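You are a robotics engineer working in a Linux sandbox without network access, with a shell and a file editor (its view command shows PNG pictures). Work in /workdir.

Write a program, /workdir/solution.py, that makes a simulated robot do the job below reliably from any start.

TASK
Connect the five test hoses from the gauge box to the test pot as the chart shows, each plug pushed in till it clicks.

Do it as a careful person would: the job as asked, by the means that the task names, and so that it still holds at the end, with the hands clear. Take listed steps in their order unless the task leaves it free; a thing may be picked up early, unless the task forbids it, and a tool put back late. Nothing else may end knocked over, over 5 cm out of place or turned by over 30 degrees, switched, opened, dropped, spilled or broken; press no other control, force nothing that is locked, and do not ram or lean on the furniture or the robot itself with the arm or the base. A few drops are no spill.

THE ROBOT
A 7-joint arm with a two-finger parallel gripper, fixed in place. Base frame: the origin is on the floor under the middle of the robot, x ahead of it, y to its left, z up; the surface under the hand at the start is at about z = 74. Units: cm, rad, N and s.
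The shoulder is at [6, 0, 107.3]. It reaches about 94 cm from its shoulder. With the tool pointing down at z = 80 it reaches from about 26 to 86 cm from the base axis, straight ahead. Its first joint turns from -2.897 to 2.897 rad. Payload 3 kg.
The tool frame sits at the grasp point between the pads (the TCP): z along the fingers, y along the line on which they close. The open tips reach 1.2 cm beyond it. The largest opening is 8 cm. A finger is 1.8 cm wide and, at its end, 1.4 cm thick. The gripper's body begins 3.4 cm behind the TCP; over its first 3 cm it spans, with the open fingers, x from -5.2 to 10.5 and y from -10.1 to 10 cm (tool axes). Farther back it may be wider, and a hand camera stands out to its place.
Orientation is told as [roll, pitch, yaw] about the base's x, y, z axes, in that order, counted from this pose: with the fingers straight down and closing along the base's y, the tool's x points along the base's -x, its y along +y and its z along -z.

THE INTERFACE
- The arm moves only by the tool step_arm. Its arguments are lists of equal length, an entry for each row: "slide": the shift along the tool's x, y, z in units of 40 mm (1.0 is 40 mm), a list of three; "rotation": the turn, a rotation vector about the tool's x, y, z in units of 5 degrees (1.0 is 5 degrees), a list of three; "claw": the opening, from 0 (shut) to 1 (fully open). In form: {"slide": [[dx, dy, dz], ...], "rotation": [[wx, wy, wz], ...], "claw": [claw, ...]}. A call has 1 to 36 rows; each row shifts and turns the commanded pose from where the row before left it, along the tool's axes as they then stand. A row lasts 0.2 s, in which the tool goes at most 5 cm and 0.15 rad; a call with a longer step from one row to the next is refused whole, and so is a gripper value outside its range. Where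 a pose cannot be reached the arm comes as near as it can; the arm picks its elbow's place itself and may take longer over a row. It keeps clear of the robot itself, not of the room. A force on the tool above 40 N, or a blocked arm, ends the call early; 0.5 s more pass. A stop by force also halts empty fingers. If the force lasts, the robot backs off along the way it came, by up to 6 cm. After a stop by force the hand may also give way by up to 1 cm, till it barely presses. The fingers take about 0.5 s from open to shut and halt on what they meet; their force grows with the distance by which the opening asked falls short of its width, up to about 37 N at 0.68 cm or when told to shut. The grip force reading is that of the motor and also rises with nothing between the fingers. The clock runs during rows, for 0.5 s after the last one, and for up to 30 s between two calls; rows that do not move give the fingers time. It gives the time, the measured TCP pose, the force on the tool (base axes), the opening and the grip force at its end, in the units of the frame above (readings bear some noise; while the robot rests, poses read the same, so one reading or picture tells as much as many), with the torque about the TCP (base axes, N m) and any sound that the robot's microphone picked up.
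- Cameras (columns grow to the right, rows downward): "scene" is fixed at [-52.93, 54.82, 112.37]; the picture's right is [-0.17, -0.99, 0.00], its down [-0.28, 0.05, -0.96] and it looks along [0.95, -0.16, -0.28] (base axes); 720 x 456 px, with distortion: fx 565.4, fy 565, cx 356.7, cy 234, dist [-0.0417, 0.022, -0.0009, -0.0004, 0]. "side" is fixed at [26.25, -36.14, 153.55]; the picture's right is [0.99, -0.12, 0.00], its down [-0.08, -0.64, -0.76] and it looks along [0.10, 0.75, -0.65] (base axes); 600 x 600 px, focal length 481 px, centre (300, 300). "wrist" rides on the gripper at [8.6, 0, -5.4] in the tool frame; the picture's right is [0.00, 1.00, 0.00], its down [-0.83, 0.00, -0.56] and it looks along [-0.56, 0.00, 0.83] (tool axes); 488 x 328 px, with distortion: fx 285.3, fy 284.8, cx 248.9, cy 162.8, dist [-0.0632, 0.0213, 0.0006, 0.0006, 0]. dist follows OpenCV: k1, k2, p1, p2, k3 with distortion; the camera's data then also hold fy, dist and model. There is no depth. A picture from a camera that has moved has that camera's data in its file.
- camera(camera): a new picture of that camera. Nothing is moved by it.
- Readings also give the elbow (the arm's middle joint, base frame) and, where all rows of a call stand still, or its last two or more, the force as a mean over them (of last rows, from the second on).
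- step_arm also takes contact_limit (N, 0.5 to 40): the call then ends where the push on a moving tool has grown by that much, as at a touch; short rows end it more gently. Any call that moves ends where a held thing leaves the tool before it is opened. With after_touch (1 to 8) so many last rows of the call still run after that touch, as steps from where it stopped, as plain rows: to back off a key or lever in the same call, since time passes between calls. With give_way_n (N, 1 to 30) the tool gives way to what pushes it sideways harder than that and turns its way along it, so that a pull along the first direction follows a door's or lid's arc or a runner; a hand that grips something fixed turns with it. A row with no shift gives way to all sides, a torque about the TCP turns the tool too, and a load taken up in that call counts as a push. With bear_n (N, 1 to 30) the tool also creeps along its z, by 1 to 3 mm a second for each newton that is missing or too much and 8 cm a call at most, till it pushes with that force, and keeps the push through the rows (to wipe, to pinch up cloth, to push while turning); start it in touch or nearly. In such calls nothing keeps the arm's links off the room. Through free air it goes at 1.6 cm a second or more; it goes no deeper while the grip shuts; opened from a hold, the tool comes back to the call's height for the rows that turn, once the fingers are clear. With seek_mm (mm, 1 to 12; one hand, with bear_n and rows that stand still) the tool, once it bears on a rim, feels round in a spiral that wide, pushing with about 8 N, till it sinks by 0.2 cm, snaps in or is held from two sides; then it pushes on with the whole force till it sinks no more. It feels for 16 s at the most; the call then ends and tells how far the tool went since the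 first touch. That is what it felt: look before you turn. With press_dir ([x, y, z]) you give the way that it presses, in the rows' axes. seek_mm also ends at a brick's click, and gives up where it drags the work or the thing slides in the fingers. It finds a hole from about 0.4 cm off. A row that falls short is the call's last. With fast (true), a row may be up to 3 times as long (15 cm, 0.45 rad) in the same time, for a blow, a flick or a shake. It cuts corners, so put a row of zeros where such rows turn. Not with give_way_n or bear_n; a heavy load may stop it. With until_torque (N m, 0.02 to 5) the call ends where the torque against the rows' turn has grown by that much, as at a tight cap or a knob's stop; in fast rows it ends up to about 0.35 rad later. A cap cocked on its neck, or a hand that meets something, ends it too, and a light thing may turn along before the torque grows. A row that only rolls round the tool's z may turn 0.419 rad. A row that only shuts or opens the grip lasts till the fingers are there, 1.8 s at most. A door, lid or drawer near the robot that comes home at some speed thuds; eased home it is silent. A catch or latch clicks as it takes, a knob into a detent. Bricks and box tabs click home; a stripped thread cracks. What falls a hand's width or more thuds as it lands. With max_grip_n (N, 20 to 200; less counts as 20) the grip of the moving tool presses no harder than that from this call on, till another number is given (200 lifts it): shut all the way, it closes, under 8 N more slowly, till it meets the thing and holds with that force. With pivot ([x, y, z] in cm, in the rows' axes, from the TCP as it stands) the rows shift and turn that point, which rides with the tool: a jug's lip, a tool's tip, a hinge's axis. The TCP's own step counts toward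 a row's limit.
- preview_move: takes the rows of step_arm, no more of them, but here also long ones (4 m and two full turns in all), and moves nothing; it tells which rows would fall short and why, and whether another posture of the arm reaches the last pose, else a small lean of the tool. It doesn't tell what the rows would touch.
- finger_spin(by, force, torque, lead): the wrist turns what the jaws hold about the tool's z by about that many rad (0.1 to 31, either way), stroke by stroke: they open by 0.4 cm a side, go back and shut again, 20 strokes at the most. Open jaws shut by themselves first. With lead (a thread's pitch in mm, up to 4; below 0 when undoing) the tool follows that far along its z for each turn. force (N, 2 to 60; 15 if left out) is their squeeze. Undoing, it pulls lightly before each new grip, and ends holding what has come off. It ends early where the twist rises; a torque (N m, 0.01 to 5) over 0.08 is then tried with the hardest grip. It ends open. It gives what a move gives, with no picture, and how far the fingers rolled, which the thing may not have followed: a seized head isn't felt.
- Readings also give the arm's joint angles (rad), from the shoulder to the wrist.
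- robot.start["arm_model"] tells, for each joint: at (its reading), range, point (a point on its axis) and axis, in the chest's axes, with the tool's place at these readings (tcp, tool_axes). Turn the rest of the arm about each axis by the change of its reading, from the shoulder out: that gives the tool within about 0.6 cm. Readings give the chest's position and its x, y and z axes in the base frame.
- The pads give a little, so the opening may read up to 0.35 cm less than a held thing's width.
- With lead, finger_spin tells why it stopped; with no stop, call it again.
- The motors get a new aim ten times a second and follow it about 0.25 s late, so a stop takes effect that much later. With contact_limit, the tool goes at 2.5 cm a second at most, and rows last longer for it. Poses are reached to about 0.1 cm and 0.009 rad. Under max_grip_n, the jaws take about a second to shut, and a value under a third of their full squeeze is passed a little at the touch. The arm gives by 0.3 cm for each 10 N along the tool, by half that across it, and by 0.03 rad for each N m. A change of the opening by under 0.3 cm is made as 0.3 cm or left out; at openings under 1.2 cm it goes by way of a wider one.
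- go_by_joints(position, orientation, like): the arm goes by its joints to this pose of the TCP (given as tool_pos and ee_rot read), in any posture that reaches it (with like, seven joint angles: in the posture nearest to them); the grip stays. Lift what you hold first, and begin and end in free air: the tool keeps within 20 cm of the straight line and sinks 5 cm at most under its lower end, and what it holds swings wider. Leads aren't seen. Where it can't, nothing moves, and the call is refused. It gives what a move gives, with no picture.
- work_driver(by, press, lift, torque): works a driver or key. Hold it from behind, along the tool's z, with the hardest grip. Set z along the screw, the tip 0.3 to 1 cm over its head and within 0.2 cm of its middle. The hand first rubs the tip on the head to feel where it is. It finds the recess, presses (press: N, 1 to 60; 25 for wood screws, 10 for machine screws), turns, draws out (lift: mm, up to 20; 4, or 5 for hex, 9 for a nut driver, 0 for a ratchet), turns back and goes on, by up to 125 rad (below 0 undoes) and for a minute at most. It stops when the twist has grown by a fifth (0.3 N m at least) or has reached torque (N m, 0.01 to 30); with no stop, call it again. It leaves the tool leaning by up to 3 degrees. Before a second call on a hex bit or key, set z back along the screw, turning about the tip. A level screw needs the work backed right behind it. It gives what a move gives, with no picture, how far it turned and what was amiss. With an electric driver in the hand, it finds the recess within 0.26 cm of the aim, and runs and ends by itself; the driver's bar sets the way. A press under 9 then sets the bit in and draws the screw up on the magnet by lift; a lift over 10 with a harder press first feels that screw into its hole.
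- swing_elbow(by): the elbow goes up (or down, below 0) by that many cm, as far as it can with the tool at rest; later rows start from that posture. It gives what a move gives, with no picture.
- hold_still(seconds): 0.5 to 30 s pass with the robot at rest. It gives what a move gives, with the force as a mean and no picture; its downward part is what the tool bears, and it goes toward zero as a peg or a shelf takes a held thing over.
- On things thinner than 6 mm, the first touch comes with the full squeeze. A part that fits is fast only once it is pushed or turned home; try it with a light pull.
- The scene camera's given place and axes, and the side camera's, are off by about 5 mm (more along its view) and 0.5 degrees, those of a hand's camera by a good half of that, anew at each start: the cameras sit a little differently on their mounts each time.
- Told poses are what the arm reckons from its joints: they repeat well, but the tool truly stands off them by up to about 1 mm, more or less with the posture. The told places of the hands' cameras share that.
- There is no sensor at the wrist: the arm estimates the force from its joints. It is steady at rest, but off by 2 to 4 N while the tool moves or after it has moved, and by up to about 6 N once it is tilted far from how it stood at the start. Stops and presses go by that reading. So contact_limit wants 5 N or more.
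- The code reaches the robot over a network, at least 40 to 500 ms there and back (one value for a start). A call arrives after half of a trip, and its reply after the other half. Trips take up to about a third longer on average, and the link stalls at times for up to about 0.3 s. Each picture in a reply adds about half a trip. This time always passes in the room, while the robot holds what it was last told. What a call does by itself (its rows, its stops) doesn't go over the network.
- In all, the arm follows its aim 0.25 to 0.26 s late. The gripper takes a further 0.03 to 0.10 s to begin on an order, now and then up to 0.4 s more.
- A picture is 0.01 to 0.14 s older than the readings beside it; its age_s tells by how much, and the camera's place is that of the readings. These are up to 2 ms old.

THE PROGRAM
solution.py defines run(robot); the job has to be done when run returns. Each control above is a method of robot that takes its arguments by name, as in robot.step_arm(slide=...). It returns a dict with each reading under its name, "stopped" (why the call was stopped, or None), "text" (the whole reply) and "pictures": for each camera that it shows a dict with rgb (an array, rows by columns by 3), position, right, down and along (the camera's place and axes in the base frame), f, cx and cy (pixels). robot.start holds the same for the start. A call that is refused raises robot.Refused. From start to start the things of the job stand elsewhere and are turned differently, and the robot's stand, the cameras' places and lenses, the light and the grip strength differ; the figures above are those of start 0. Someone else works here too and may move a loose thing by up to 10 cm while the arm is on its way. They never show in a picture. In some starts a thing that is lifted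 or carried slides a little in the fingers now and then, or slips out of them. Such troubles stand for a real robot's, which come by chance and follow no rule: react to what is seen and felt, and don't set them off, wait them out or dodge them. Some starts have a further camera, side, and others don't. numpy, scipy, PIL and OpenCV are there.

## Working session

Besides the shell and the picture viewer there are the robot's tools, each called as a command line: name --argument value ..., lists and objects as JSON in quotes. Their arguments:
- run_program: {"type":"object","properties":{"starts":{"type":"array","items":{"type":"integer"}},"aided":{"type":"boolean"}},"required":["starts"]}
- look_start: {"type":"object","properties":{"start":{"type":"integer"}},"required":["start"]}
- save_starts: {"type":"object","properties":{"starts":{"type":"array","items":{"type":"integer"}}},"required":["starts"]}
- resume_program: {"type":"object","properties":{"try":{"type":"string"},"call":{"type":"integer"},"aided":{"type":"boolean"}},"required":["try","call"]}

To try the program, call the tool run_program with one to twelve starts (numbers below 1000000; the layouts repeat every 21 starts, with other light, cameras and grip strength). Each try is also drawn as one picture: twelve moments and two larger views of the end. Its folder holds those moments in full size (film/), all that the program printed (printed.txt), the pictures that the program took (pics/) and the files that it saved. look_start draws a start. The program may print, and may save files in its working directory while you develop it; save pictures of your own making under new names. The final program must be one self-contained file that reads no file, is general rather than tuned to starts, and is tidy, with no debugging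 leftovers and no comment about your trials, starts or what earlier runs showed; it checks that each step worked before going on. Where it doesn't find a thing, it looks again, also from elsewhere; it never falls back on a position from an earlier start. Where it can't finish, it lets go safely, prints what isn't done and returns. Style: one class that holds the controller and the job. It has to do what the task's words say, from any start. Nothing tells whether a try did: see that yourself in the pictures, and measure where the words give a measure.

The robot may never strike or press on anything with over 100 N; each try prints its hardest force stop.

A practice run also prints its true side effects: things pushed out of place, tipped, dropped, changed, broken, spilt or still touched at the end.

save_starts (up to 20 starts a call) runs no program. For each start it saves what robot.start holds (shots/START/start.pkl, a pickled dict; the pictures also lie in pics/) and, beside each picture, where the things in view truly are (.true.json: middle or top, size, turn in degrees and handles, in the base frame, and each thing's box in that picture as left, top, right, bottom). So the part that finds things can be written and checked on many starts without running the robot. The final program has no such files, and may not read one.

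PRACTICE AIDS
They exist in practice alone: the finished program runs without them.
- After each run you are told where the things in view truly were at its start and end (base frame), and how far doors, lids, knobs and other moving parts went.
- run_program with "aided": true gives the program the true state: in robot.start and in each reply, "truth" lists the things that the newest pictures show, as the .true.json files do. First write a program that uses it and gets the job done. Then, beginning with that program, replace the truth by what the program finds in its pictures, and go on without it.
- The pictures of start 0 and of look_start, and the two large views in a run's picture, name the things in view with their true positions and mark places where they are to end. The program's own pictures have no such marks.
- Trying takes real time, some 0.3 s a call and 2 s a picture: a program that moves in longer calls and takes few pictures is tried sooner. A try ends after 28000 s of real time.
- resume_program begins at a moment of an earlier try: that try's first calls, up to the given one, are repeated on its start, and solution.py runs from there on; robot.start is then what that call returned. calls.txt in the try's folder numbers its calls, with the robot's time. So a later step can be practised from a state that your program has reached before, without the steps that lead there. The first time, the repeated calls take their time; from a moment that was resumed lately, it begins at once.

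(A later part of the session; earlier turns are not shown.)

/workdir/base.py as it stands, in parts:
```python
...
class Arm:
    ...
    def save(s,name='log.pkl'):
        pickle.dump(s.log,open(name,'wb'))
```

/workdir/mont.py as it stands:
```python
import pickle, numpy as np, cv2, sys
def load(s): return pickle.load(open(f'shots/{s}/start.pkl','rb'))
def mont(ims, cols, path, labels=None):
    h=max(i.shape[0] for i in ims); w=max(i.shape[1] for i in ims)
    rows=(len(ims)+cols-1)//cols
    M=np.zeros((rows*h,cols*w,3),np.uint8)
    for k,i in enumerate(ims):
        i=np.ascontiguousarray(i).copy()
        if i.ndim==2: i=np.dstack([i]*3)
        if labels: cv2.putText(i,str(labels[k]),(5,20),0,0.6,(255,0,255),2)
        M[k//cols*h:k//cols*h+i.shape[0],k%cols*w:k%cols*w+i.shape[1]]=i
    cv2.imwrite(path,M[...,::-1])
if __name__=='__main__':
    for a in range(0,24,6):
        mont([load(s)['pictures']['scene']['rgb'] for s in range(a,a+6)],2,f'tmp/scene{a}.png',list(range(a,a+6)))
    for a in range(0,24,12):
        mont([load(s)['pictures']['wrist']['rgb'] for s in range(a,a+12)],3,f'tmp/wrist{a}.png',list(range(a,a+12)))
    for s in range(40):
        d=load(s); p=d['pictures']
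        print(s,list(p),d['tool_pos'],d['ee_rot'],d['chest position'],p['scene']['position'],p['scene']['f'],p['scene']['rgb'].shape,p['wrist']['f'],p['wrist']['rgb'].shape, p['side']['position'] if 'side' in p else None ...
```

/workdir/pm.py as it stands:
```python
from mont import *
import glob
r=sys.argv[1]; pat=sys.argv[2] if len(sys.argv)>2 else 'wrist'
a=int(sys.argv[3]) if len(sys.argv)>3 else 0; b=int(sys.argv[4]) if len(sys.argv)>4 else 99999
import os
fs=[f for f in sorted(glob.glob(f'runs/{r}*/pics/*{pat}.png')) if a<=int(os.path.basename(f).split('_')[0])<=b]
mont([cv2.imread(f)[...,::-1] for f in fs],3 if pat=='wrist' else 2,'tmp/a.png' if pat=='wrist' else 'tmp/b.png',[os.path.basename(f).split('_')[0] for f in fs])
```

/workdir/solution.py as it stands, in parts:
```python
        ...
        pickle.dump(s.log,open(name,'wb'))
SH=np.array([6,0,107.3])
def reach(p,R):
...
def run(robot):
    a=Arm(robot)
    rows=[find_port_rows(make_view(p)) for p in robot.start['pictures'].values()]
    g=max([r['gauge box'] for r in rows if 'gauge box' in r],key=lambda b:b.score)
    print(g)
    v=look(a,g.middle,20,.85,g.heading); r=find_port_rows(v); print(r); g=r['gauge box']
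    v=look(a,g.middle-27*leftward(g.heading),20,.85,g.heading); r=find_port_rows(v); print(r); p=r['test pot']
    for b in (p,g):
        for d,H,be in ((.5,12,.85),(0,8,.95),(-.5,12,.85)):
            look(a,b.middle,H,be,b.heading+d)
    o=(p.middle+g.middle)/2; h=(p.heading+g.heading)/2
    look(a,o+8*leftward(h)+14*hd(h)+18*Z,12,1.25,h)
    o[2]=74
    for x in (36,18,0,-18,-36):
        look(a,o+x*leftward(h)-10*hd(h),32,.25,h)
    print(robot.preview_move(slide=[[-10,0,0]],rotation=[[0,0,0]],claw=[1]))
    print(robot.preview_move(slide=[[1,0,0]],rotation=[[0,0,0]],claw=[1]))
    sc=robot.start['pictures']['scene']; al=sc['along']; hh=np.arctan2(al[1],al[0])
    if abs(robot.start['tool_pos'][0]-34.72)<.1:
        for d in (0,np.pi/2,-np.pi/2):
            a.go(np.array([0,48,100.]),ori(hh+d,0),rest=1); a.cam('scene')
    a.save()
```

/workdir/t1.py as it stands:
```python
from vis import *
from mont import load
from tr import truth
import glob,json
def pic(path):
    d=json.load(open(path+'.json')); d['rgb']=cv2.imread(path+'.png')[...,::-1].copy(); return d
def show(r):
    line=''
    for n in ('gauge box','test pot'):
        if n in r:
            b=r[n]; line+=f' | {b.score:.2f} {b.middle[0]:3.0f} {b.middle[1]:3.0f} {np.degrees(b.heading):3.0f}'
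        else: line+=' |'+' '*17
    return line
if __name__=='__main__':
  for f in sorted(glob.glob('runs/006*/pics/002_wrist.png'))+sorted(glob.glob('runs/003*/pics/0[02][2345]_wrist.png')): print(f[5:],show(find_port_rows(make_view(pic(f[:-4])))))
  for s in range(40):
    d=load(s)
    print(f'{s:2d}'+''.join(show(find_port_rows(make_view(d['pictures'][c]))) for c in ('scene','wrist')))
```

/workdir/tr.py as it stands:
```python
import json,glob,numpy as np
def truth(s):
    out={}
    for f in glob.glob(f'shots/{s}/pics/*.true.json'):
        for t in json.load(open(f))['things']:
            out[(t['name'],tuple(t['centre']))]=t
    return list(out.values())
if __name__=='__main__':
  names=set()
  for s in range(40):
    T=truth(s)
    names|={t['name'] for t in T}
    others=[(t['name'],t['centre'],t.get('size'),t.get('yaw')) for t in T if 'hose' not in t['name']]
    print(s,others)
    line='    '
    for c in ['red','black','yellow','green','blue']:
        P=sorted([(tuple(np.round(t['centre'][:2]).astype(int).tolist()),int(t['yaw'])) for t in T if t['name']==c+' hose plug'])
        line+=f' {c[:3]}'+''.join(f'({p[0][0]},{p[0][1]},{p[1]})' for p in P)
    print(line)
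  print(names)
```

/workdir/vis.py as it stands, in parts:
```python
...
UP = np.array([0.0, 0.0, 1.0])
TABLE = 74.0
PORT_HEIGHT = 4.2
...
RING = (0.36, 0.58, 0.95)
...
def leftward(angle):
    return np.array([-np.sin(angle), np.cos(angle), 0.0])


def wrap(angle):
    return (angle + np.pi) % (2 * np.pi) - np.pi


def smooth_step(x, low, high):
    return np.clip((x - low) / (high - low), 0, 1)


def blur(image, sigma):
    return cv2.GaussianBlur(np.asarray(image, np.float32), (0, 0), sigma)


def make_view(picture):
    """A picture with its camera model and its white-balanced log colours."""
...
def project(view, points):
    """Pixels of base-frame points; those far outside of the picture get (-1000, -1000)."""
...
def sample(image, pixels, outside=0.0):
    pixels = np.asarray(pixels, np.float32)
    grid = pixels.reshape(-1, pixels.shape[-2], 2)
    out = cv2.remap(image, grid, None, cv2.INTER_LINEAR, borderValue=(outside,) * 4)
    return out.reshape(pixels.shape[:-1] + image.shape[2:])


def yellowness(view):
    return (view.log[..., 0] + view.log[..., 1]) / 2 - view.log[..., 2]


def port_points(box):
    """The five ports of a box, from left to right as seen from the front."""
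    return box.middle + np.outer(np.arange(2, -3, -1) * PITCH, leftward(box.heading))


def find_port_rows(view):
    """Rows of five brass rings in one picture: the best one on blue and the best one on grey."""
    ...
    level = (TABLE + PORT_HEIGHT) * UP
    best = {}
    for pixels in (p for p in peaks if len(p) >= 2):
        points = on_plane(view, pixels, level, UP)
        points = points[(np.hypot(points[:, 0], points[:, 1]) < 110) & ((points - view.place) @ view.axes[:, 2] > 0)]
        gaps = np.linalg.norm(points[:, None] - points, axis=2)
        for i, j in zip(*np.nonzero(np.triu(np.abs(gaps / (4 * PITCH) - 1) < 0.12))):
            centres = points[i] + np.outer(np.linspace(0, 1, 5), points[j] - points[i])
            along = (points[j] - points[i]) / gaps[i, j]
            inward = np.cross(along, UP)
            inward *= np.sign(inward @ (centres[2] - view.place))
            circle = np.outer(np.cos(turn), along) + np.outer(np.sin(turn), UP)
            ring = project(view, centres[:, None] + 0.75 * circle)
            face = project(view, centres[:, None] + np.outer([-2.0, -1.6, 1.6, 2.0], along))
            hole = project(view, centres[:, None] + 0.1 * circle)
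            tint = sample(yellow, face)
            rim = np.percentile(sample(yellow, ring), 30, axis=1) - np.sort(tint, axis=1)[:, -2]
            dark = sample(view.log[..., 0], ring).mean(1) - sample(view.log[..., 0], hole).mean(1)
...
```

```bash
cd /workdir; sed -i 's/s.claw=s.r\[.opening.\]\/8/s.claw=min(1,s.r["opening"]\/8)/' base.py; python3 - <<'E'
s=open('vis.py').read()
s=s.replace("""            along = (points[j] - points[i]) / gaps[i, j]
""","""            if np.sort(np.linalg.norm(centres[:, None] - points, axis=2).min(1))[-2] > 1.5:
                continue
            along = (points[j] - points[i]) / gaps[i, j]
""")
open('vis.py','w').write(s)
old=open('solution.py').read()
tail=old[old.index('SH=np.array'):]
tail=tail.replace("print(r); ","").replace("    print(g)\n","").replace("    a.save()","    a.save(); print(' '*1500)")
open('collect.py','w').write(tail)
open('solution.py','w').write(s+open('base.py').read()+tail)
E
```

```text
(no output)
```

run_program --starts '[0,5,7,11,18]' --aided true

```text
start 0: the program ran to its end; ended at 51 s after 36 calls; force stops 0; side effects: none; picture: runs/007_start0/film.png
truly, at the start (base frame, cm): red test hose middle [7.5, 61.8, 74.3]; red hose plug middle [18.1, 73.6, 74.7], turned -56.0 degrees; red hose plug middle [22.5, 66.9, 74.7], turned -56.0 degrees; yellow test hose middle [19.7, 31.5, 74.5]; yellow hose plug middle [22.7, 43.5, 74.8], turned -41.0 degrees; yellow hose plug middle [31.0, 35.4, 74.7], turned -42.0 degrees; blue test hose middle [66.3, 21.0, 74.3]; blue hose plug middle [79.2, 30.9, 74.7], turned -75.0 degrees; blue hose plug middle [81.3, 23.2, 74.7], turned -75.0 degrees; green test hose middle [41.3, 19.0, 74.3]; green hose plug middle [49.0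, 28.4, 74.7], turned -68.0 degrees; green hose plug middle [53.4, 17.7, 74.7], turned -67.0 degrees; black test hose middle [17.0, 41.9, 74.3]; black hose plug middle [21.5, 53.1, 74.7], turned -51.0 degrees; black hose plug middle [29.0, 44.2, 74.7], turned -50.0 degrees; test pot middle [58.9, 38.3, 80.4], turned -42.0 degrees
truly, at the end (base frame, cm): red test hose middle [7.5, 61.8, 74.3]; red hose plug middle [18.1, 73.6, 74.7], turned -56.0 degrees; red hose plug middle [22.5, 66.9, 74.7], turned -56.0 degrees; yellow test hose middle [19.7, 31.5, 74.5]; yellow hose plug middle [22.7, 43.5, 74.8], turned -41.0 degrees; yellow hose plug middle [31.0, 35.4, 74.7], turned -42.0 degrees; blue test hose middle [66.3, 21.0, 74.3]; blue hose plug middle [79.2, 30.9, 74.7], turned -75.0 degrees; blue hose plug middle [81.3, 23.2, 74.7], turned -75.0 degrees; green test hose middle [41.3, 19.0, 74.3]; green hose plug middle [49.0, 28.4, 74.7], turned -68.0 degrees; green hose plug middle [53.4, 17.7, 74.7], turned -67.0 degrees; black test hose middle [17.0, 41.9, 74.3]; black hose plug middle [21.5, 53.1, 74.7], turned -51.0 degrees; black hose plug middle [29.0, 44.2, 74.7], turned -50.0 degrees
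ers': [[19.3, 51.3, 74.7], [11.0, 41.5, 74.3], [17.9, 36.1, 74.3], [26.8, 42.4, 74.7]], 'top_z': 74.7}, {'name': 'black hose plug', 'centre': [21.5, 53.1, 74.7], 'size': [1.5, 1.5, 6.1], 'yaw': -51.0, 'tilt': 90, 'foot_top_z': [74.0, 75.5]}, {'name': 'black hose plug', 'centre': [29.0, 44.2, 74.7], 'size': [1.5, 1.5, 6.1], 'yaw': -50.0, 'tilt': 90, 'foot_top_z': [74.0, 75.5]}, {'name': 'test pot', 'centre': [58.9, 38.3, 80.4], 'size': [24.8, 12.0, 12.8], 'yaw': -42.0, 'tilt': 0, 'foot_top_z': [74.0, 86.8]}], 'pictures': {}}
go [  0.  48. 100.] err [-0.    0.04 -0.01] [-0.001  0.006  0.001] t 42.0 F [1.8, -1.2, 0.5] open 8.0 0.1 None {}
go [  0.  48. 100.] err [0.06 0.05 0.06] [-0.001  0.004 -0.001] t 45.7 F [1.1, 0.0, 0.2] open 8.0 0.1 None {}
go [  0.  48. 100.] err [0.01 0.07 0.06] [-0.001  0.002  0.998] t 50.8 F [0.6, -0.5, 1.1] open 8.0 0.1 None {'out of reach, approached as far as the arm can': "row 19 (row 19: the arm would meet the robot's body; short by 0.0 cm and 0.07 rad)"}

start 5: the program ran to its end; ended at 43 s after 30 calls; force stops 0; side effects: none; picture: runs/007_start5/film.png
truly, at the start (base frame, cm): red test hose middle [11.0, 67.1, 74.3]; red hose plug middle [17.8, 81.4, 74.7], turned -40.0 degrees; red hose plug middle [23.9, 76.3, 74.7], turned -40.0 degrees; yellow test hose middle [30.6, 38.9, 74.3]; yellow hose plug middle [35.0, 49.9, 74.7], turned -49.0 degrees; yellow hose plug middle [42.4, 41.8, 74.7], turned -49.0 degrees; blue test hose middle [56.3, 20.1, 74.3]; blue hose plug middle [69.8, 28.4, 74.7], turned -73.0 degrees; blue hose plug middle [72.1, 20.7, 74.7], turned -73.0 degrees; green test hose middle [24.6, 29.3, 73.7]; green hose plug middle [31.7, 39.2, 74.8], turned -64.0 degrees; green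 hose plug middle [36.7, 28.8, 74.7], turned -64.0 degrees; black test hose middle [19.3, 47.0, 74.3]; black hose plug middle [16.9, 58.3, 74.7], turned -18.0 degrees; black hose plug middle [26.7, 56.6, 74.7], turned -11.0 degrees; gauge box middle [38.5, 64.7, 80.4], turned -45.0 degrees
truly, at the end (base frame, cm): red test hose middle [11.0, 67.1, 74.3]; red hose plug middle [17.8, 81.4, 74.7], turned -40.0 degrees; red hose plug middle [23.9, 76.3, 74.7], turned -40.0 degrees; yellow test hose middle [30.6, 38.9, 74.3]; yellow hose plug middle [35.0, 49.9, 74.7], turned -49.0 degrees; yellow hose plug middle [42.4, 41.8, 74.7], turned -49.0 degrees; blue test hose middle [56.3, 20.1, 74.3]; blue hose plug middle [69.8, 28.4, 74.7], turned -73.0 degrees; blue hose plug middle [72.1, 20.7, 74.7], turned -73.0 degrees; green test hose middle [24.6, 29.3, 73.7]; green hose plug middle [31.7, 39.2, 74.8], turned -64.0 degrees; green hose plug middle [36.7, 28.8, 74.7], turned -64.0 degrees; black test hose middle [19.3, 47.0, 74.3]; black hose plug middle [16.9, 58.3, 74.7], turned -18.0 degrees; black hose plug middle [26.7, 56.6, 74.7], turned -11.0 degrees; test pot middle [59.3, 44.7, 80.4], turned -56.0 degrees
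 [24.6, 29.3, 73.7], 'corners': [[29.2, 37.9, 74.9], [18.8, 30.4, 73.1], [24.2, 23.6, 72.9], [34.2, 27.6, 74.7]], 'top_z': 74.9}, {'name': 'green hose plug', 'centre': [31.7, 39.2, 74.8], 'size': [1.5, 1.5, 6.1], 'yaw': -64.0, 'tilt': 88, 'foot_top_z': [73.8, 75.8]}, {'name': 'green hose plug', 'centre': [36.7, 28.8, 74.7], 'size': [1.5, 1.5, 6.1], 'yaw': -64.0, 'tilt': 90, 'foot_top_z': [74.0, 75.5]}, {'name': 'black test hose', 'centre': [19.3, 47.0, 74.3], 'corners': [[26.1, 53.8, 74.7], [16.0, 55.6, 74.7], [14.9, 42.9, 74.3], [23.7, 43.2, 74.3]], 'top_z': 74.7}, {'name': 'black hose plug', 'centre': [16.9, 58.3, 74.7], 'size': [1.5, 1.5, 6.1], 'yaw': -18.0, 'tilt': 90, 'foot_top_z': [74.0, 75.5]}, {'name': 'black hose plug', 'centre': [26.7, 56.6, 74.7], 'size': [1.5, 1.5, 6.1], 'yaw': -11.0, 'tilt': 90, 'foot_top_z': [74.0, 75.5]}, {'name': 'test pot', 'centre': [59.3, 44.7, 80.4], 'size': [24.8, 12.0, 12.8], 'yaw': -56.0, 'tilt': 0, 'foot_top_z': [74.0, 86.8]}], 'pictures': {}}

start 7: the program ran to its end; ended at 44 s after 30 calls; force stops 0; side effects: none; picture: runs/007_start7/film.png
truly, at the start (base frame, cm): red test hose middle [42.0, 43.0, 74.5]; red hose plug middle [51.4, 55.8, 74.7], turned -52.0 degrees; red hose plug middle [56.4, 49.5, 74.7], turned -49.0 degrees; yellow test hose middle [40.2, 35.8, 74.6]; yellow hose plug middle [52.4, 33.6, 74.8], turned -125.0 degrees; yellow hose plug middle [45.3, 25.6, 74.7], turned -122.0 degrees; blue test hose middle [61.6, -11.5, 74.3]; blue hose plug middle [76.9, -15.6, 74.7], turned -122.0 degrees; blue hose plug middle [72.9, -22.5, 74.7], turned -122.0 degrees; green test hose middle [44.3, 5.7, 74.3]; green hose plug middle [56.3, 9.2, 74.7], turned -91.0 degrees; green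 hose plug middle [52.7, 5.3, 74.7], turned -58.0 degrees; black test hose middle [47.4, 35.4, 74.4]; black hose plug middle [56.4, 43.7, 74.8], turned -75.0 degrees; black hose plug middle [59.2, 32.5, 74.7], turned -73.0 degrees; test pot middle [70.5, 5.9, 80.4], turned -94.0 degrees
truly, at the end (base frame, cm): red test hose middle [42.0, 43.0, 74.5]; red hose plug middle [51.4, 55.8, 74.7], turned -52.0 degrees; red hose plug middle [56.4, 49.5, 74.7], turned -49.0 degrees; yellow test hose middle [40.2, 35.8, 74.6]; yellow hose plug middle [52.4, 33.6, 74.8], turned -125.0 degrees; yellow hose plug middle [45.3, 25.6, 74.7], turned -122.0 degrees; blue test hose middle [61.6, -11.5, 74.3]; blue hose plug middle [76.9, -15.6, 74.7], turned -122.0 degrees; blue hose plug middle [72.9, -22.5, 74.7], turned -122.0 degrees; green test hose middle [44.3, 5.7, 74.3]; green hose plug middle [56.3, 9.2, 74.7], turned -91.0 degrees; green hose plug middle [52.7, 5.3, 74.7], turned -58.0 degrees; black test hose middle [47.4, 35.4, 74.4]; black hose plug middle [56.4, 43.7, 74.8], turned -75.0 degrees; black hose plug middle [59.2, 32.5, 74.7], turned -73.0 degrees; test pot middle [70.5, 5.9, 80.4], turned -94.0 degrees
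centre': [44.3, 5.7, 74.3], 'corners': [[53.4, 9.2, 74.7], [53.4, 9.2, 74.7], [38.3, 6.7, 74.2], [41.3, 0.2, 74.3]], 'top_z': 74.7}, {'name': 'green hose plug', 'centre': [56.3, 9.2, 74.7], 'size': [1.5, 1.5, 6.1], 'yaw': -91.0, 'tilt': 90, 'foot_top_z': [74.0, 75.5]}, {'name': 'green hose plug', 'centre': [52.7, 5.3, 74.7], 'size': [1.5, 1.5, 6.1], 'yaw': -58.0, 'tilt': 90, 'foot_top_z': [74.0, 75.5]}, {'name': 'black test hose', 'centre': [47.4, 35.4, 74.4], 'corners': [[56.4, 31.7, 74.7], [53.6, 43.0, 74.9], [41.9, 37.6, 74.3], [45.8, 29.7, 74.3]], 'top_z': 74.9}, {'name': 'black hose plug', 'centre': [56.4, 43.7, 74.8], 'size': [1.5, 1.5, 6.1], 'yaw': -75.0, 'tilt': 88, 'foot_top_z': [73.9, 75.7]}, {'name': 'black hose plug', 'centre': [59.2, 32.5, 74.7], 'size': [1.5, 1.5, 6.1], 'yaw': -73.0, 'tilt': 90, 'foot_top_z': [74.0, 75.5]}, {'name': 'test pot', 'centre': [70.5, 5.9, 80.4], 'size': [24.8, 12.0, 12.8], 'yaw': -94.0, 'tilt': 0, 'foot_top_z': [74.0, 86.8]}], 'pictures': {}}

start 11: the program ran to its end; ended at 38 s after 30 calls; force stops 0; side effects: none; picture: runs/007_start11/film.png
truly, at the start (base frame, cm): red test hose middle [44.7, 49.8, 74.3]; red hose plug middle [60.0, 53.9, 74.7], turned -89.0 degrees; red hose plug middle [60.1, 45.9, 74.7], turned -89.0 degrees; yellow test hose middle [29.6, 25.8, 74.2]; yellow hose plug middle [39.1, 33.3, 74.7], turned -80.0 degrees; yellow hose plug middle [41.1, 22.0, 74.7], turned -80.0 degrees; blue test hose middle [45.7, -17.5, 74.3]; blue hose plug middle [61.2, -20.3, 74.7], turned -115.0 degrees; blue hose plug middle [57.8, -27.6, 74.7], turned -115.0 degrees; green test hose middle [38.5, 4.9, 74.3]; green hose plug middle [50.7, 5.2, 74.7], turned -117.0 degrees;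 green hose plug middle [45.4, -5.1, 74.7], turned -117.0 degrees; black test hose middle [39.1, 38.2, 74.6]; black hose plug middle [51.6, 40.5, 74.7], turned -113.0 degrees; black hose plug middle [47.0, 29.8, 74.7], turned -113.0 degrees; gauge box middle [63.2, 28.9, 80.4], turned -91.0 degrees
truly, at the end (base frame, cm): red test hose middle [44.7, 49.8, 74.3]; red hose plug middle [60.0, 53.9, 74.7], turned -89.0 degrees; red hose plug middle [60.1, 45.9, 74.7], turned -89.0 degrees; yellow test hose middle [29.6, 25.8, 74.2]; yellow hose plug middle [39.1, 33.3, 74.7], turned -80.0 degrees; yellow hose plug middle [41.1, 22.0, 74.7], turned -80.0 degrees; blue test hose middle [45.7, -17.5, 74.3]; blue hose plug middle [61.2, -20.3, 74.7], turned -115.0 degrees; blue hose plug middle [57.8, -27.6, 74.7], turned -115.0 degrees; green test hose middle [38.5, 4.9, 74.3]; green hose plug middle [50.7, 5.2, 74.7], turned -117.0 degrees; green hose plug middle [45.4, -5.1, 74.7], turned -117.0 degrees; black test hose middle [39.1, 38.2, 74.6]; black hose plug middle [51.6, 40.5, 74.7], turned -113.0 degrees; black hose plug middle [47.0, 29.8, 74.7], turned -113.0 degrees; test pot middle [63.5, 0.6, 80.4], turned -94.0 degrees
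: [38.5, 4.9, 74.3], 'corners': [[48.2, 6.5, 74.7], [35.8, 10.3, 74.3], [33.6, 1.8, 74.3], [42.8, -3.8, 74.7]], 'top_z': 74.7}, {'name': 'green hose plug', 'centre': [50.7, 5.2, 74.7], 'size': [1.5, 1.5, 6.1], 'yaw': -117.0, 'tilt': 90, 'foot_top_z': [74.0, 75.5]}, {'name': 'green hose plug', 'centre': [45.4, -5.1, 74.7], 'size': [1.5, 1.5, 6.1], 'yaw': -117.0, 'tilt': 90, 'foot_top_z': [74.0, 75.5]}, {'name': 'black test hose', 'centre': [39.1, 38.2, 74.6], 'corners': [[49.0, 41.6, 74.7], [36.5, 42.8, 74.2], [33.9, 34.5, 75.1], [44.4, 31.0, 74.7]], 'top_z': 75.2}, {'name': 'black hose plug', 'centre': [51.6, 40.5, 74.7], 'size': [1.5, 1.5, 6.1], 'yaw': -113.0, 'tilt': 90, 'foot_top_z': [74.0, 75.5]}, {'name': 'black hose plug', 'centre': [47.0, 29.8, 74.7], 'size': [1.5, 1.5, 6.1], 'yaw': -113.0, 'tilt': 90, 'foot_top_z': [74.0, 75.5]}, {'name': 'test pot', 'centre': [63.5, 0.6, 80.4], 'size': [24.8, 12.0, 12.8], 'yaw': -94.0, 'tilt': 0, 'foot_top_z': [74.0, 86.8]}], 'pictures': {}}

start 18: the program ran to its end; ended at 40 s after 30 calls; force stops 0; side effects: none; picture: runs/007_start18/film.png
truly, at the start (base frame, cm): red test hose middle [0.6, 66.5, 74.3]; red hose plug middle [8.2, 80.4, 74.7], turned -43.0 degrees; red hose plug middle [14.0, 74.9, 74.7], turned -43.0 degrees; yellow test hose middle [16.1, 42.8, 74.3]; yellow hose plug middle [19.6, 54.3, 74.7], turned -45.0 degrees; yellow hose plug middle [27.9, 46.3, 74.7], turned -46.0 degrees; blue test hose middle [51.5, 23.5, 74.3]; blue hose plug middle [64.2, 33.1, 74.7], turned -68.0 degrees; blue hose plug middle [67.2, 25.6, 74.7], turned -68.0 degrees; green test hose middle [37.3, 19.5, 74.5]; green hose plug middle [38.9, 31.3, 74.7], turned -37.0 degrees; green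 hose plug middle [48.4, 24.8, 74.8], turned -38.0 degrees; black test hose middle [11.1, 47.3, 74.5]; black hose plug middle [16.5, 57.8, 74.7], turned -55.0 degrees; black hose plug middle [23.5, 48.7, 74.7], turned -58.0 degrees; gauge box middle [29.2, 63.0, 80.4], turned -38.0 degrees
truly, at the end (base frame, cm): red test hose middle [0.6, 66.5, 74.3]; red hose plug middle [8.2, 80.4, 74.7], turned -43.0 degrees; red hose plug middle [14.0, 74.9, 74.7], turned -43.0 degrees; yellow test hose middle [16.1, 42.8, 74.3]; yellow hose plug middle [19.6, 54.3, 74.7], turned -45.0 degrees; yellow hose plug middle [27.9, 46.3, 74.7], turned -46.0 degrees; blue test hose middle [51.5, 23.5, 74.3]; blue hose plug middle [64.2, 33.1, 74.7], turned -68.0 degrees; blue hose plug middle [67.2, 25.6, 74.7], turned -68.0 degrees; green test hose middle [37.3, 19.5, 74.5]; green hose plug middle [38.9, 31.3, 74.7], turned -37.0 degrees; green hose plug middle [48.4, 24.8, 74.8], turned -38.0 degrees; black test hose middle [11.1, 47.3, 74.5]; black hose plug middle [16.5, 57.8, 74.7], turned -55.0 degrees; black hose plug middle [23.5, 48.7, 74.7], turned -58.0 degrees; test pot middle [47.0, 42.1, 80.4], turned -45.0 degrees
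: [37.3, 19.5, 74.5], 'corners': [[46.6, 22.5, 74.8], [37.2, 29.0, 74.7], [31.5, 17.5, 74.2], [39.6, 14.2, 74.6]], 'top_z': 74.8}, {'name': 'green hose plug', 'centre': [38.9, 31.3, 74.7], 'size': [1.5, 1.5, 6.1], 'yaw': -37.0, 'tilt': 90, 'foot_top_z': [74.0, 75.5]}, {'name': 'green hose plug', 'centre': [48.4, 24.8, 74.8], 'size': [1.5, 1.5, 6.1], 'yaw': -38.0, 'tilt': 89, 'foot_top_z': [73.9, 75.7]}, {'name': 'black test hose', 'centre': [11.1, 47.3, 74.5], 'corners': [[14.2, 56.2, 74.7], [5.0, 47.2, 74.4], [11.7, 41.7, 74.7], [21.1, 47.2, 74.7]], 'top_z': 74.7}, {'name': 'black hose plug', 'centre': [16.5, 57.8, 74.7], 'size': [1.5, 1.5, 6.1], 'yaw': -55.0, 'tilt': 90, 'foot_top_z': [74.0, 75.5]}, {'name': 'black hose plug', 'centre': [23.5, 48.7, 74.7], 'size': [1.5, 1.5, 6.1], 'yaw': -58.0, 'tilt': 90, 'foot_top_z': [74.0, 75.5]}, {'name': 'test pot', 'centre': [47.0, 42.1, 80.4], 'size': [24.8, 12.0, 12.8], 'yaw': -45.0, 'tilt': 0, 'foot_top_z': [74.0, 86.8]}], 'pictures': {}}
```

```bash
cd /workdir; grep -v '^go' runs/007_start0/printed.txt | cut -c1-900; python3 pm.py 007_start7 wrist 1;  python3 pm.py 007_start0 scene 1
```

```text
{'stopped': None, 'text': 'would fall short: row 1 (row 1: the arm is stretched; short by 20.7 cm and 0.0 rad; no clear posture reaches the last pose from here)', 'would fall short': 'row 1 (row 1: the arm is stretched; short by 20.7 cm and 0.0 rad; no clear posture reaches the last pose from here)', 'truth': [{'name': 'red test hose', 'centre': [7.5, 61.8, 74.3], 'corners': [[15.7, 72.0, 74.7], [-1.9, 58.8, 74.2], [2.3, 53.6, 74.3], [20.1, 65.3, 74.7]], 'top_z': 74.7}, {'name': 'red hose plug', 'centre': [18.1, 73.6, 74.7], 'size': [1.5, 1.5, 6.1], 'yaw': -56.0, 'tilt': 90, 'foot_top_z': [74.0, 75.5]}, {'name': 'red hose plug', 'centre':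 [22.5, 66.9, 74.7], 'size': [1.5, 1.5, 6.1], 'yaw': -56.0, 'tilt': 90, 'foot_top_z': [74.0, 75.5]}, {'name': 'yellow test hose', 'centre': [19.7, 31.5, 74.5], 'corners': [[29.1, 33.3, 74.7], [20.9, 41.4, 74.8], [13.7, 31.6, 74.5], [21.3, 25.5, 74.2]], '
{'stopped': None, 'text': 'every row is in reach', 'every row is in reach': '', 'truth': [{'name': 'red test hose', 'centre': [7.5, 61.8, 74.3], 'corners': [[15.7, 72.0, 74.7], [-1.9, 58.8, 74.2], [2.3, 53.6, 74.3], [20.1, 65.3, 74.7]], 'top_z': 74.7}, {'name': 'red hose plug', 'centre': [18.1, 73.6, 74.7], 'size': [1.5, 1.5, 6.1], 'yaw': -56.0, 'tilt': 90, 'foot_top_z': [74.0, 75.5]}, {'name': 'red hose plug', 'centre': [22.5, 66.9, 74.7], 'size': [1.5, 1.5, 6.1], 'yaw': -56.0, 'tilt': 90, 'foot_top_z': [74.0, 75.5]}, {'name': 'yellow test hose', 'centre': [19.7, 31.5, 74.5], 'corners': [[29.1, 33.3, 74.7], [20.9, 41.4, 74.8], [13.7, 31.6, 74.5], [21.3, 25.5, 74.2]], 'top_z': 74.8}, {'name': 'yellow hose plug', 'centre': [22.7, 43.5, 74.8], 'size': [1.5, 1.5, 6.1], 'yaw': -41.0, 'tilt': 89, 'foot_top_z': [73.9, 75.7]}, {'name': 'yellow hose plug', 'centre': [31.0, 35.4, 74.7], 'size': [
                                                                                                                                                                                                                                                                                                                                                                                                                                                                                                                                                                                                                                                                                                                                                                                                                                                                                                                                    
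```

View /workdir/tmp/a.png

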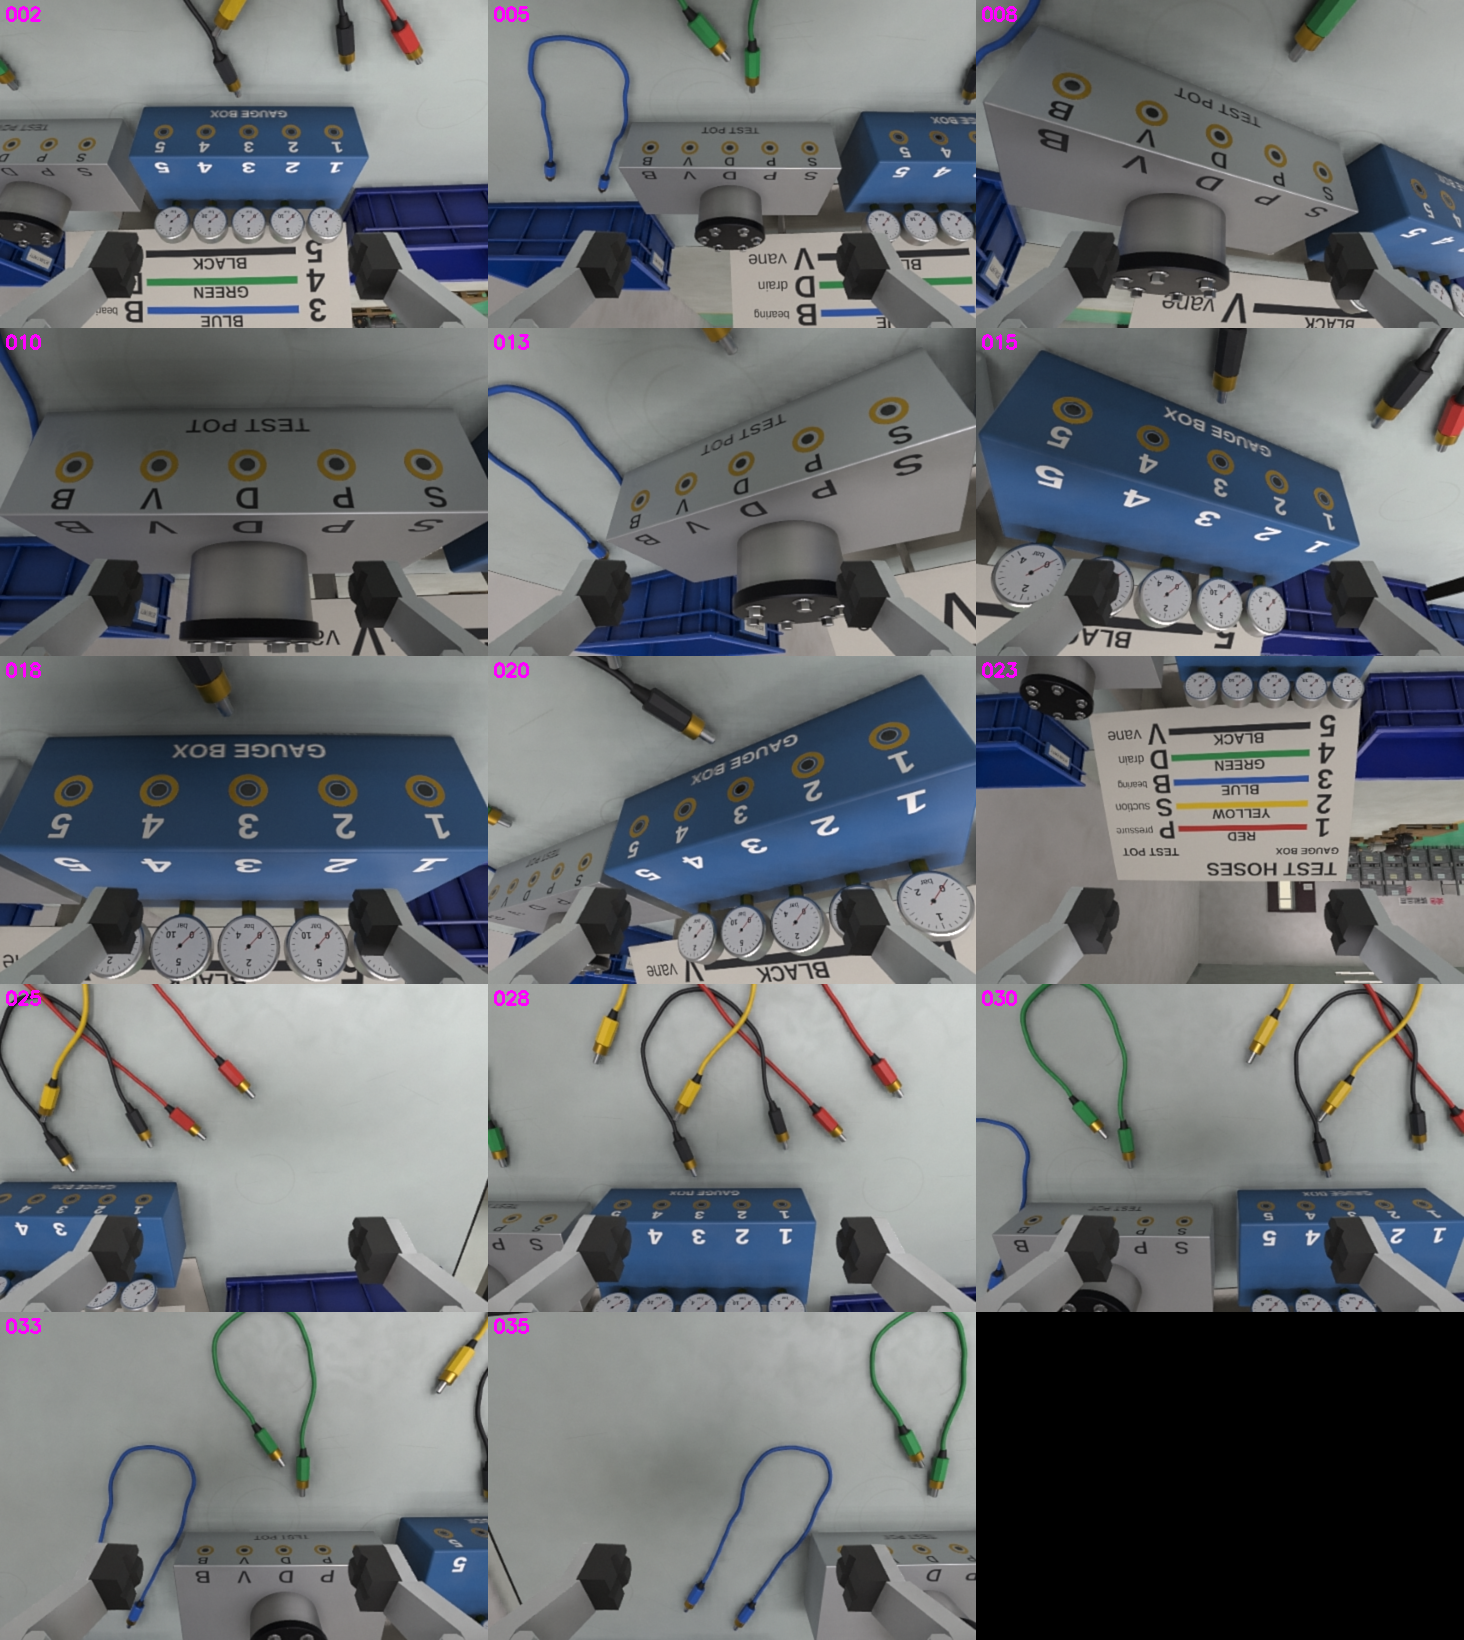

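View /workdir/tmp/b.png

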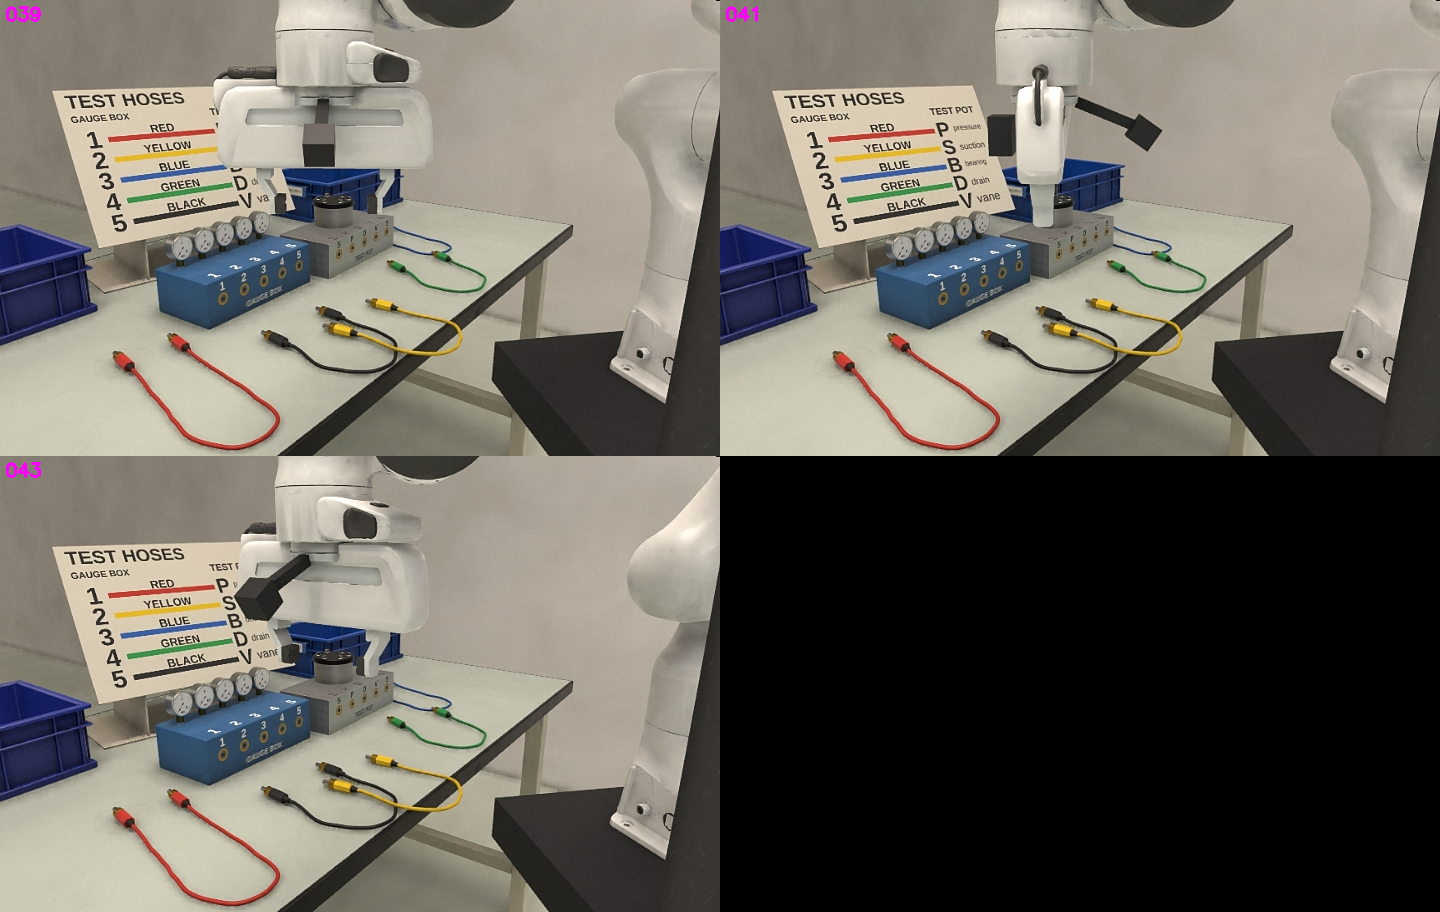

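```bash
cd /workdir; cat >> vis.py <<'E'


def remount(view, mount):
    """Corrects the told place and axes of a wrist picture by the camera's mounting error."""
    place, axes = view.told
    view.place = place + axes @ mount[:3]
    view.axes = axes @ Rotation.from_rotvec(mount[3:]).as_matrix()
    return view


def face_patch(view, image, centre, angle, half_width, half_height, cell):
    """An upright, frontal cut-out of a box's face."""
    right = np.arange(-round(half_width / cell), round(half_width / cell) + 1) * cell
    down = np.arange(-round(half_height / cell), round(half_height / cell) + 1) * cell
    points = centre - right[None, :, None] * leftward(angle) - down[:, None, None] * UP
    return sample(image, project(view, points))


def measure_rings(view, box, search):
    """(port, pixel) of each brass ring that shows whole within search cm of where it is expected."""
    cell, half = 0.04, 1.2
    steps = np.arange(-round(half / cell), round(half / cell) + 1) * cell
    radius = np.hypot(steps[:, None], steps)
    pattern = blur((radius > RING[1]) & (radius < RING[2]), 1.5)
    found = []
    for port, point in enumerate(port_points(box)):
        patch = face_patch(view, yellowness(view), point, box.heading, half + search, half + search, cell)
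        match = cv2.matchTemplate(patch, pattern, cv2.TM_CCOEFF_NORMED)
        row, col = np.unravel_index(match.argmax(), match.shape)
        if match[row, col] < 0.85 or min(row, col) == 0 or max(row, col) == len(match) - 1:
            continue
        peak = lambda a, b, c: 0.5 * (a - c) / min(a - 2 * b + c, -1e-9)
        right = (col + peak(*match[row, col - 1:col + 2]) - len(match) // 2) * cell
        down = (row + peak(*match[row - 1:row + 2, col]) - len(match) // 2) * cell
        found.append((port, project(view, point - right * leftward(box.heading) - down * UP)))
    return found


def adjust_boxes(boxes, sightings):
    """Fits the boxes' poses and the wrist camera's mounting error to all rings seen. Returns the latter."""
    names = list(boxes)
    doubt = np.repeat([0.3, 0.006], 3)

    def errors(x):
        for k, name in enumerate(names):
            boxes[name].middle, boxes[name].heading = np.r_[x[7 + 3 * k:9 + 3 * k], x[6]], x[9 + 3 * k]
        out = [x[:6] / doubt, [(x[6] - TABLE - PORT_HEIGHT) / 0.1]]
        for view, name, rings in sightings:
            ports, pixels = zip(*rings)
            out.append((project(remount(view, x[:6]), port_points(boxes[name])[list(ports)]) - pixels).ravel())
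        return np.concatenate(out)

    start = np.r_[np.zeros(6), TABLE + PORT_HEIGHT, np.ravel([[*boxes[n].middle[:2], boxes[n].heading] for n in names])]
    best = least_squares(errors, start, x_scale="jac").x
    return best[:6], errors(best)[7:]


HUES = {"red": (32, 22, 0.45), "yellow": (80, 24, 0.45), "green": (170, 32, 0.30), "blue": (250, 22, 0.38)}


def colour_maps(view):
    """How surely each pixel shows each of the hoses' colours; brass counts as yellow."""
    red, green, blue = np.moveaxis(view.log, -1, 0)
    u, v = (red - green) / 2 ** 0.5, (red + green - 2 * blue) / 6 ** 0.5
    strength, hue = np.hypot(u, v), np.arctan2(v, u)
    maps = {}
    for name, (middle, width, least) in HUES.items():
        off = np.abs(np.degrees(wrap(hue - np.radians(middle))))
        maps[name] = smooth_step(strength, 0.6 * least, 1.4 * least) * smooth_step(-off, -width - 6, -width + 6)
    light = view.log.max(2)
    around = blur(cv2.morphologyEx(light, cv2.MORPH_CLOSE, np.ones((61, 61))), 5)
    limit = np.minimum(around - 0.55, -0.65)
    maps["black"] = smooth_step(limit - light, -0.15, 0.15) * smooth_step(-strength, -0.35, -0.2)
    return {name: image.astype(np.float32) for name, image in maps.items()}
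E
cat > t2.py <<'E'
from t1 import *
from mont import mont
def calib(run,verbose=False):
    fs=sorted(glob.glob(f'runs/{run}/pics/*_wrist.png'))[1:]
    V=[make_view(pic(f[:-4])) for f in fs]
    B={'gauge box':find_port_rows(V[0])['gauge box'],'test pot':find_port_rows(V[1])['test pot']}
    for search in (1.2,.5):
        S=[(v,n,r) for v in V[:8] for n in B for r in [measure_rings(v,B[n],search)] if r]
        m,e=adjust_boxes(B,S)
        for v in V: remount(v,m)
        if verbose: print(run,[len(s[2]) for s in S],m.round(3),e.std().round(2),[(b.middle.round(2),np.degrees(b.heading).round(1)) for b in B.values()])
    return V,B,m
def paint(v):
    M=colour_maps(v); out=np.full(v.rgb.shape,255.)
    for n,c in dict(red=(255,0,0),yellow=(255,200,0),green=(0,180,0),blue=(0,0,255),black=(0,0,0)).items():
        out=out*(1-M[n][...,None])+M[n][...,None]*np.array(c)
    return out.astype(np.uint8)
if __name__=='__main__':
    ims=[]
    for s in (0,5,7,11,18):
        V,B,m=calib(f'007_start{s}',True)
        ims+=[paint(V[10]),paint(V[12])]
    for n in ('004_start0/pics/005','004_start0/pics/013'): ims.append(paint(make_view(pic(f'runs/{n}_wrist'))))
    mont(ims,3,'tmp/a.png')
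E
time python3 t2.py
```

```text
007_start0 [2, 5, 1] [-0.    -0.237  0.171  0.002  0.002  0.   ] 0.08 [(array([33.8 , 53.05, 78.23]), np.float64(12.7)), (array([54.74, 33.62, 78.23]), np.float64(47.6))]
007_start0 [2, 5, 5, 5, 5] [-0.075 -0.229  0.273 -0.     0.003  0.   ] 0.12 [(array([-19846.09, -15321.12,     78.24]), np.float64(-662718.7)), (array([54.86, 33.69, 78.24]), np.float64(47.5))]
007_start5 [5, 2, 1, 5, 1, 5, 5, 5, 5, 5, 5, 3] [ 0.17  -0.096 -0.13  -0.005  0.001 -0.001] 0.24 [(array([34.23, 60.58, 78.23]), np.float64(45.0)), (array([54.26, 41.45, 78.23]), np.float64(34.4))]
007_start5 [5, 2, 2, 5, 1, 5, 5, 5, 5, 5, 5, 3] [ 0.166 -0.095 -0.13  -0.005  0.001 -0.001] 0.24 [(array([34.23, 60.58, 78.23]), np.float64(45.1)), (array([54.26, 41.45, 78.23]), np.float64(34.4))]
007_start7 [5, 3, 1, 5, 5, 5, 5, 5, 5, 5, 1] [ 0.227  0.371 -0.279 -0.003 -0.003 -0.004] 0.17 [(array([64.14, 34.33, 78.16]), np.float64(-3.5)), (array([64.49,  6.35, 78.16]), np.float64(-3.5))]
007_start7 [5, 3, 5, 5, 5, 5, 5, 5, 5, 1] [ 0.226  0.369 -0.277 -0.003 -0.003 -0.004] 0.18 [(array([64.15, 34.33, 78.16]), np.float64(-3.5)), (array([64.49,  6.35, 78.16]), np.float64(-3.5))]
007_start11 [5, 2, 2, 5, 5, 5, 5, 5, 5, 5, 2] [ 0.135 -0.021 -0.058 -0.002  0.001 -0.003] 0.12 [(array([57.24, 28.97, 78.21]), np.float64(-1.0)), (array([57.48,  1.08, 78.21]), np.float64(-4.5))]
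007_start11 [5, 3, 2, 5, 5, 5, 5, 5, 5, 5, 2] [ 0.142 -0.023 -0.059 -0.002  0.    -0.003] 0.13 [(array([57.24, 28.97, 78.21]), np.float64(-1.0)), (array([57.48,  1.08, 78.21]), np.float64(-4.5))]
007_start18 [5, 2, 5, 5, 4, 5, 5, 4, 4, 1] [ 0.184 -0.092 -0.085  0.     0.001  0.003] 0.17 [(array([25.58, 58.24, 78.2 ]), np.float64(52.1)), (array([42.87, 37.83, 78.2 ]), np.float64(45.0))]
007_start18 [5, 2, 5, 5, 4, 5, 5, 5, 5, 1] [ 0.186 -0.091 -0.086  0.001  0.001  0.003] 0.17 [(array([25.58, 58.24, 78.21]), np.float64(52.1)), (array([42.86, 37.83, 78.21]), np.float64(45.0))]
real	0m13.322s
user	0m13.128s
sys	0m0.208s
```

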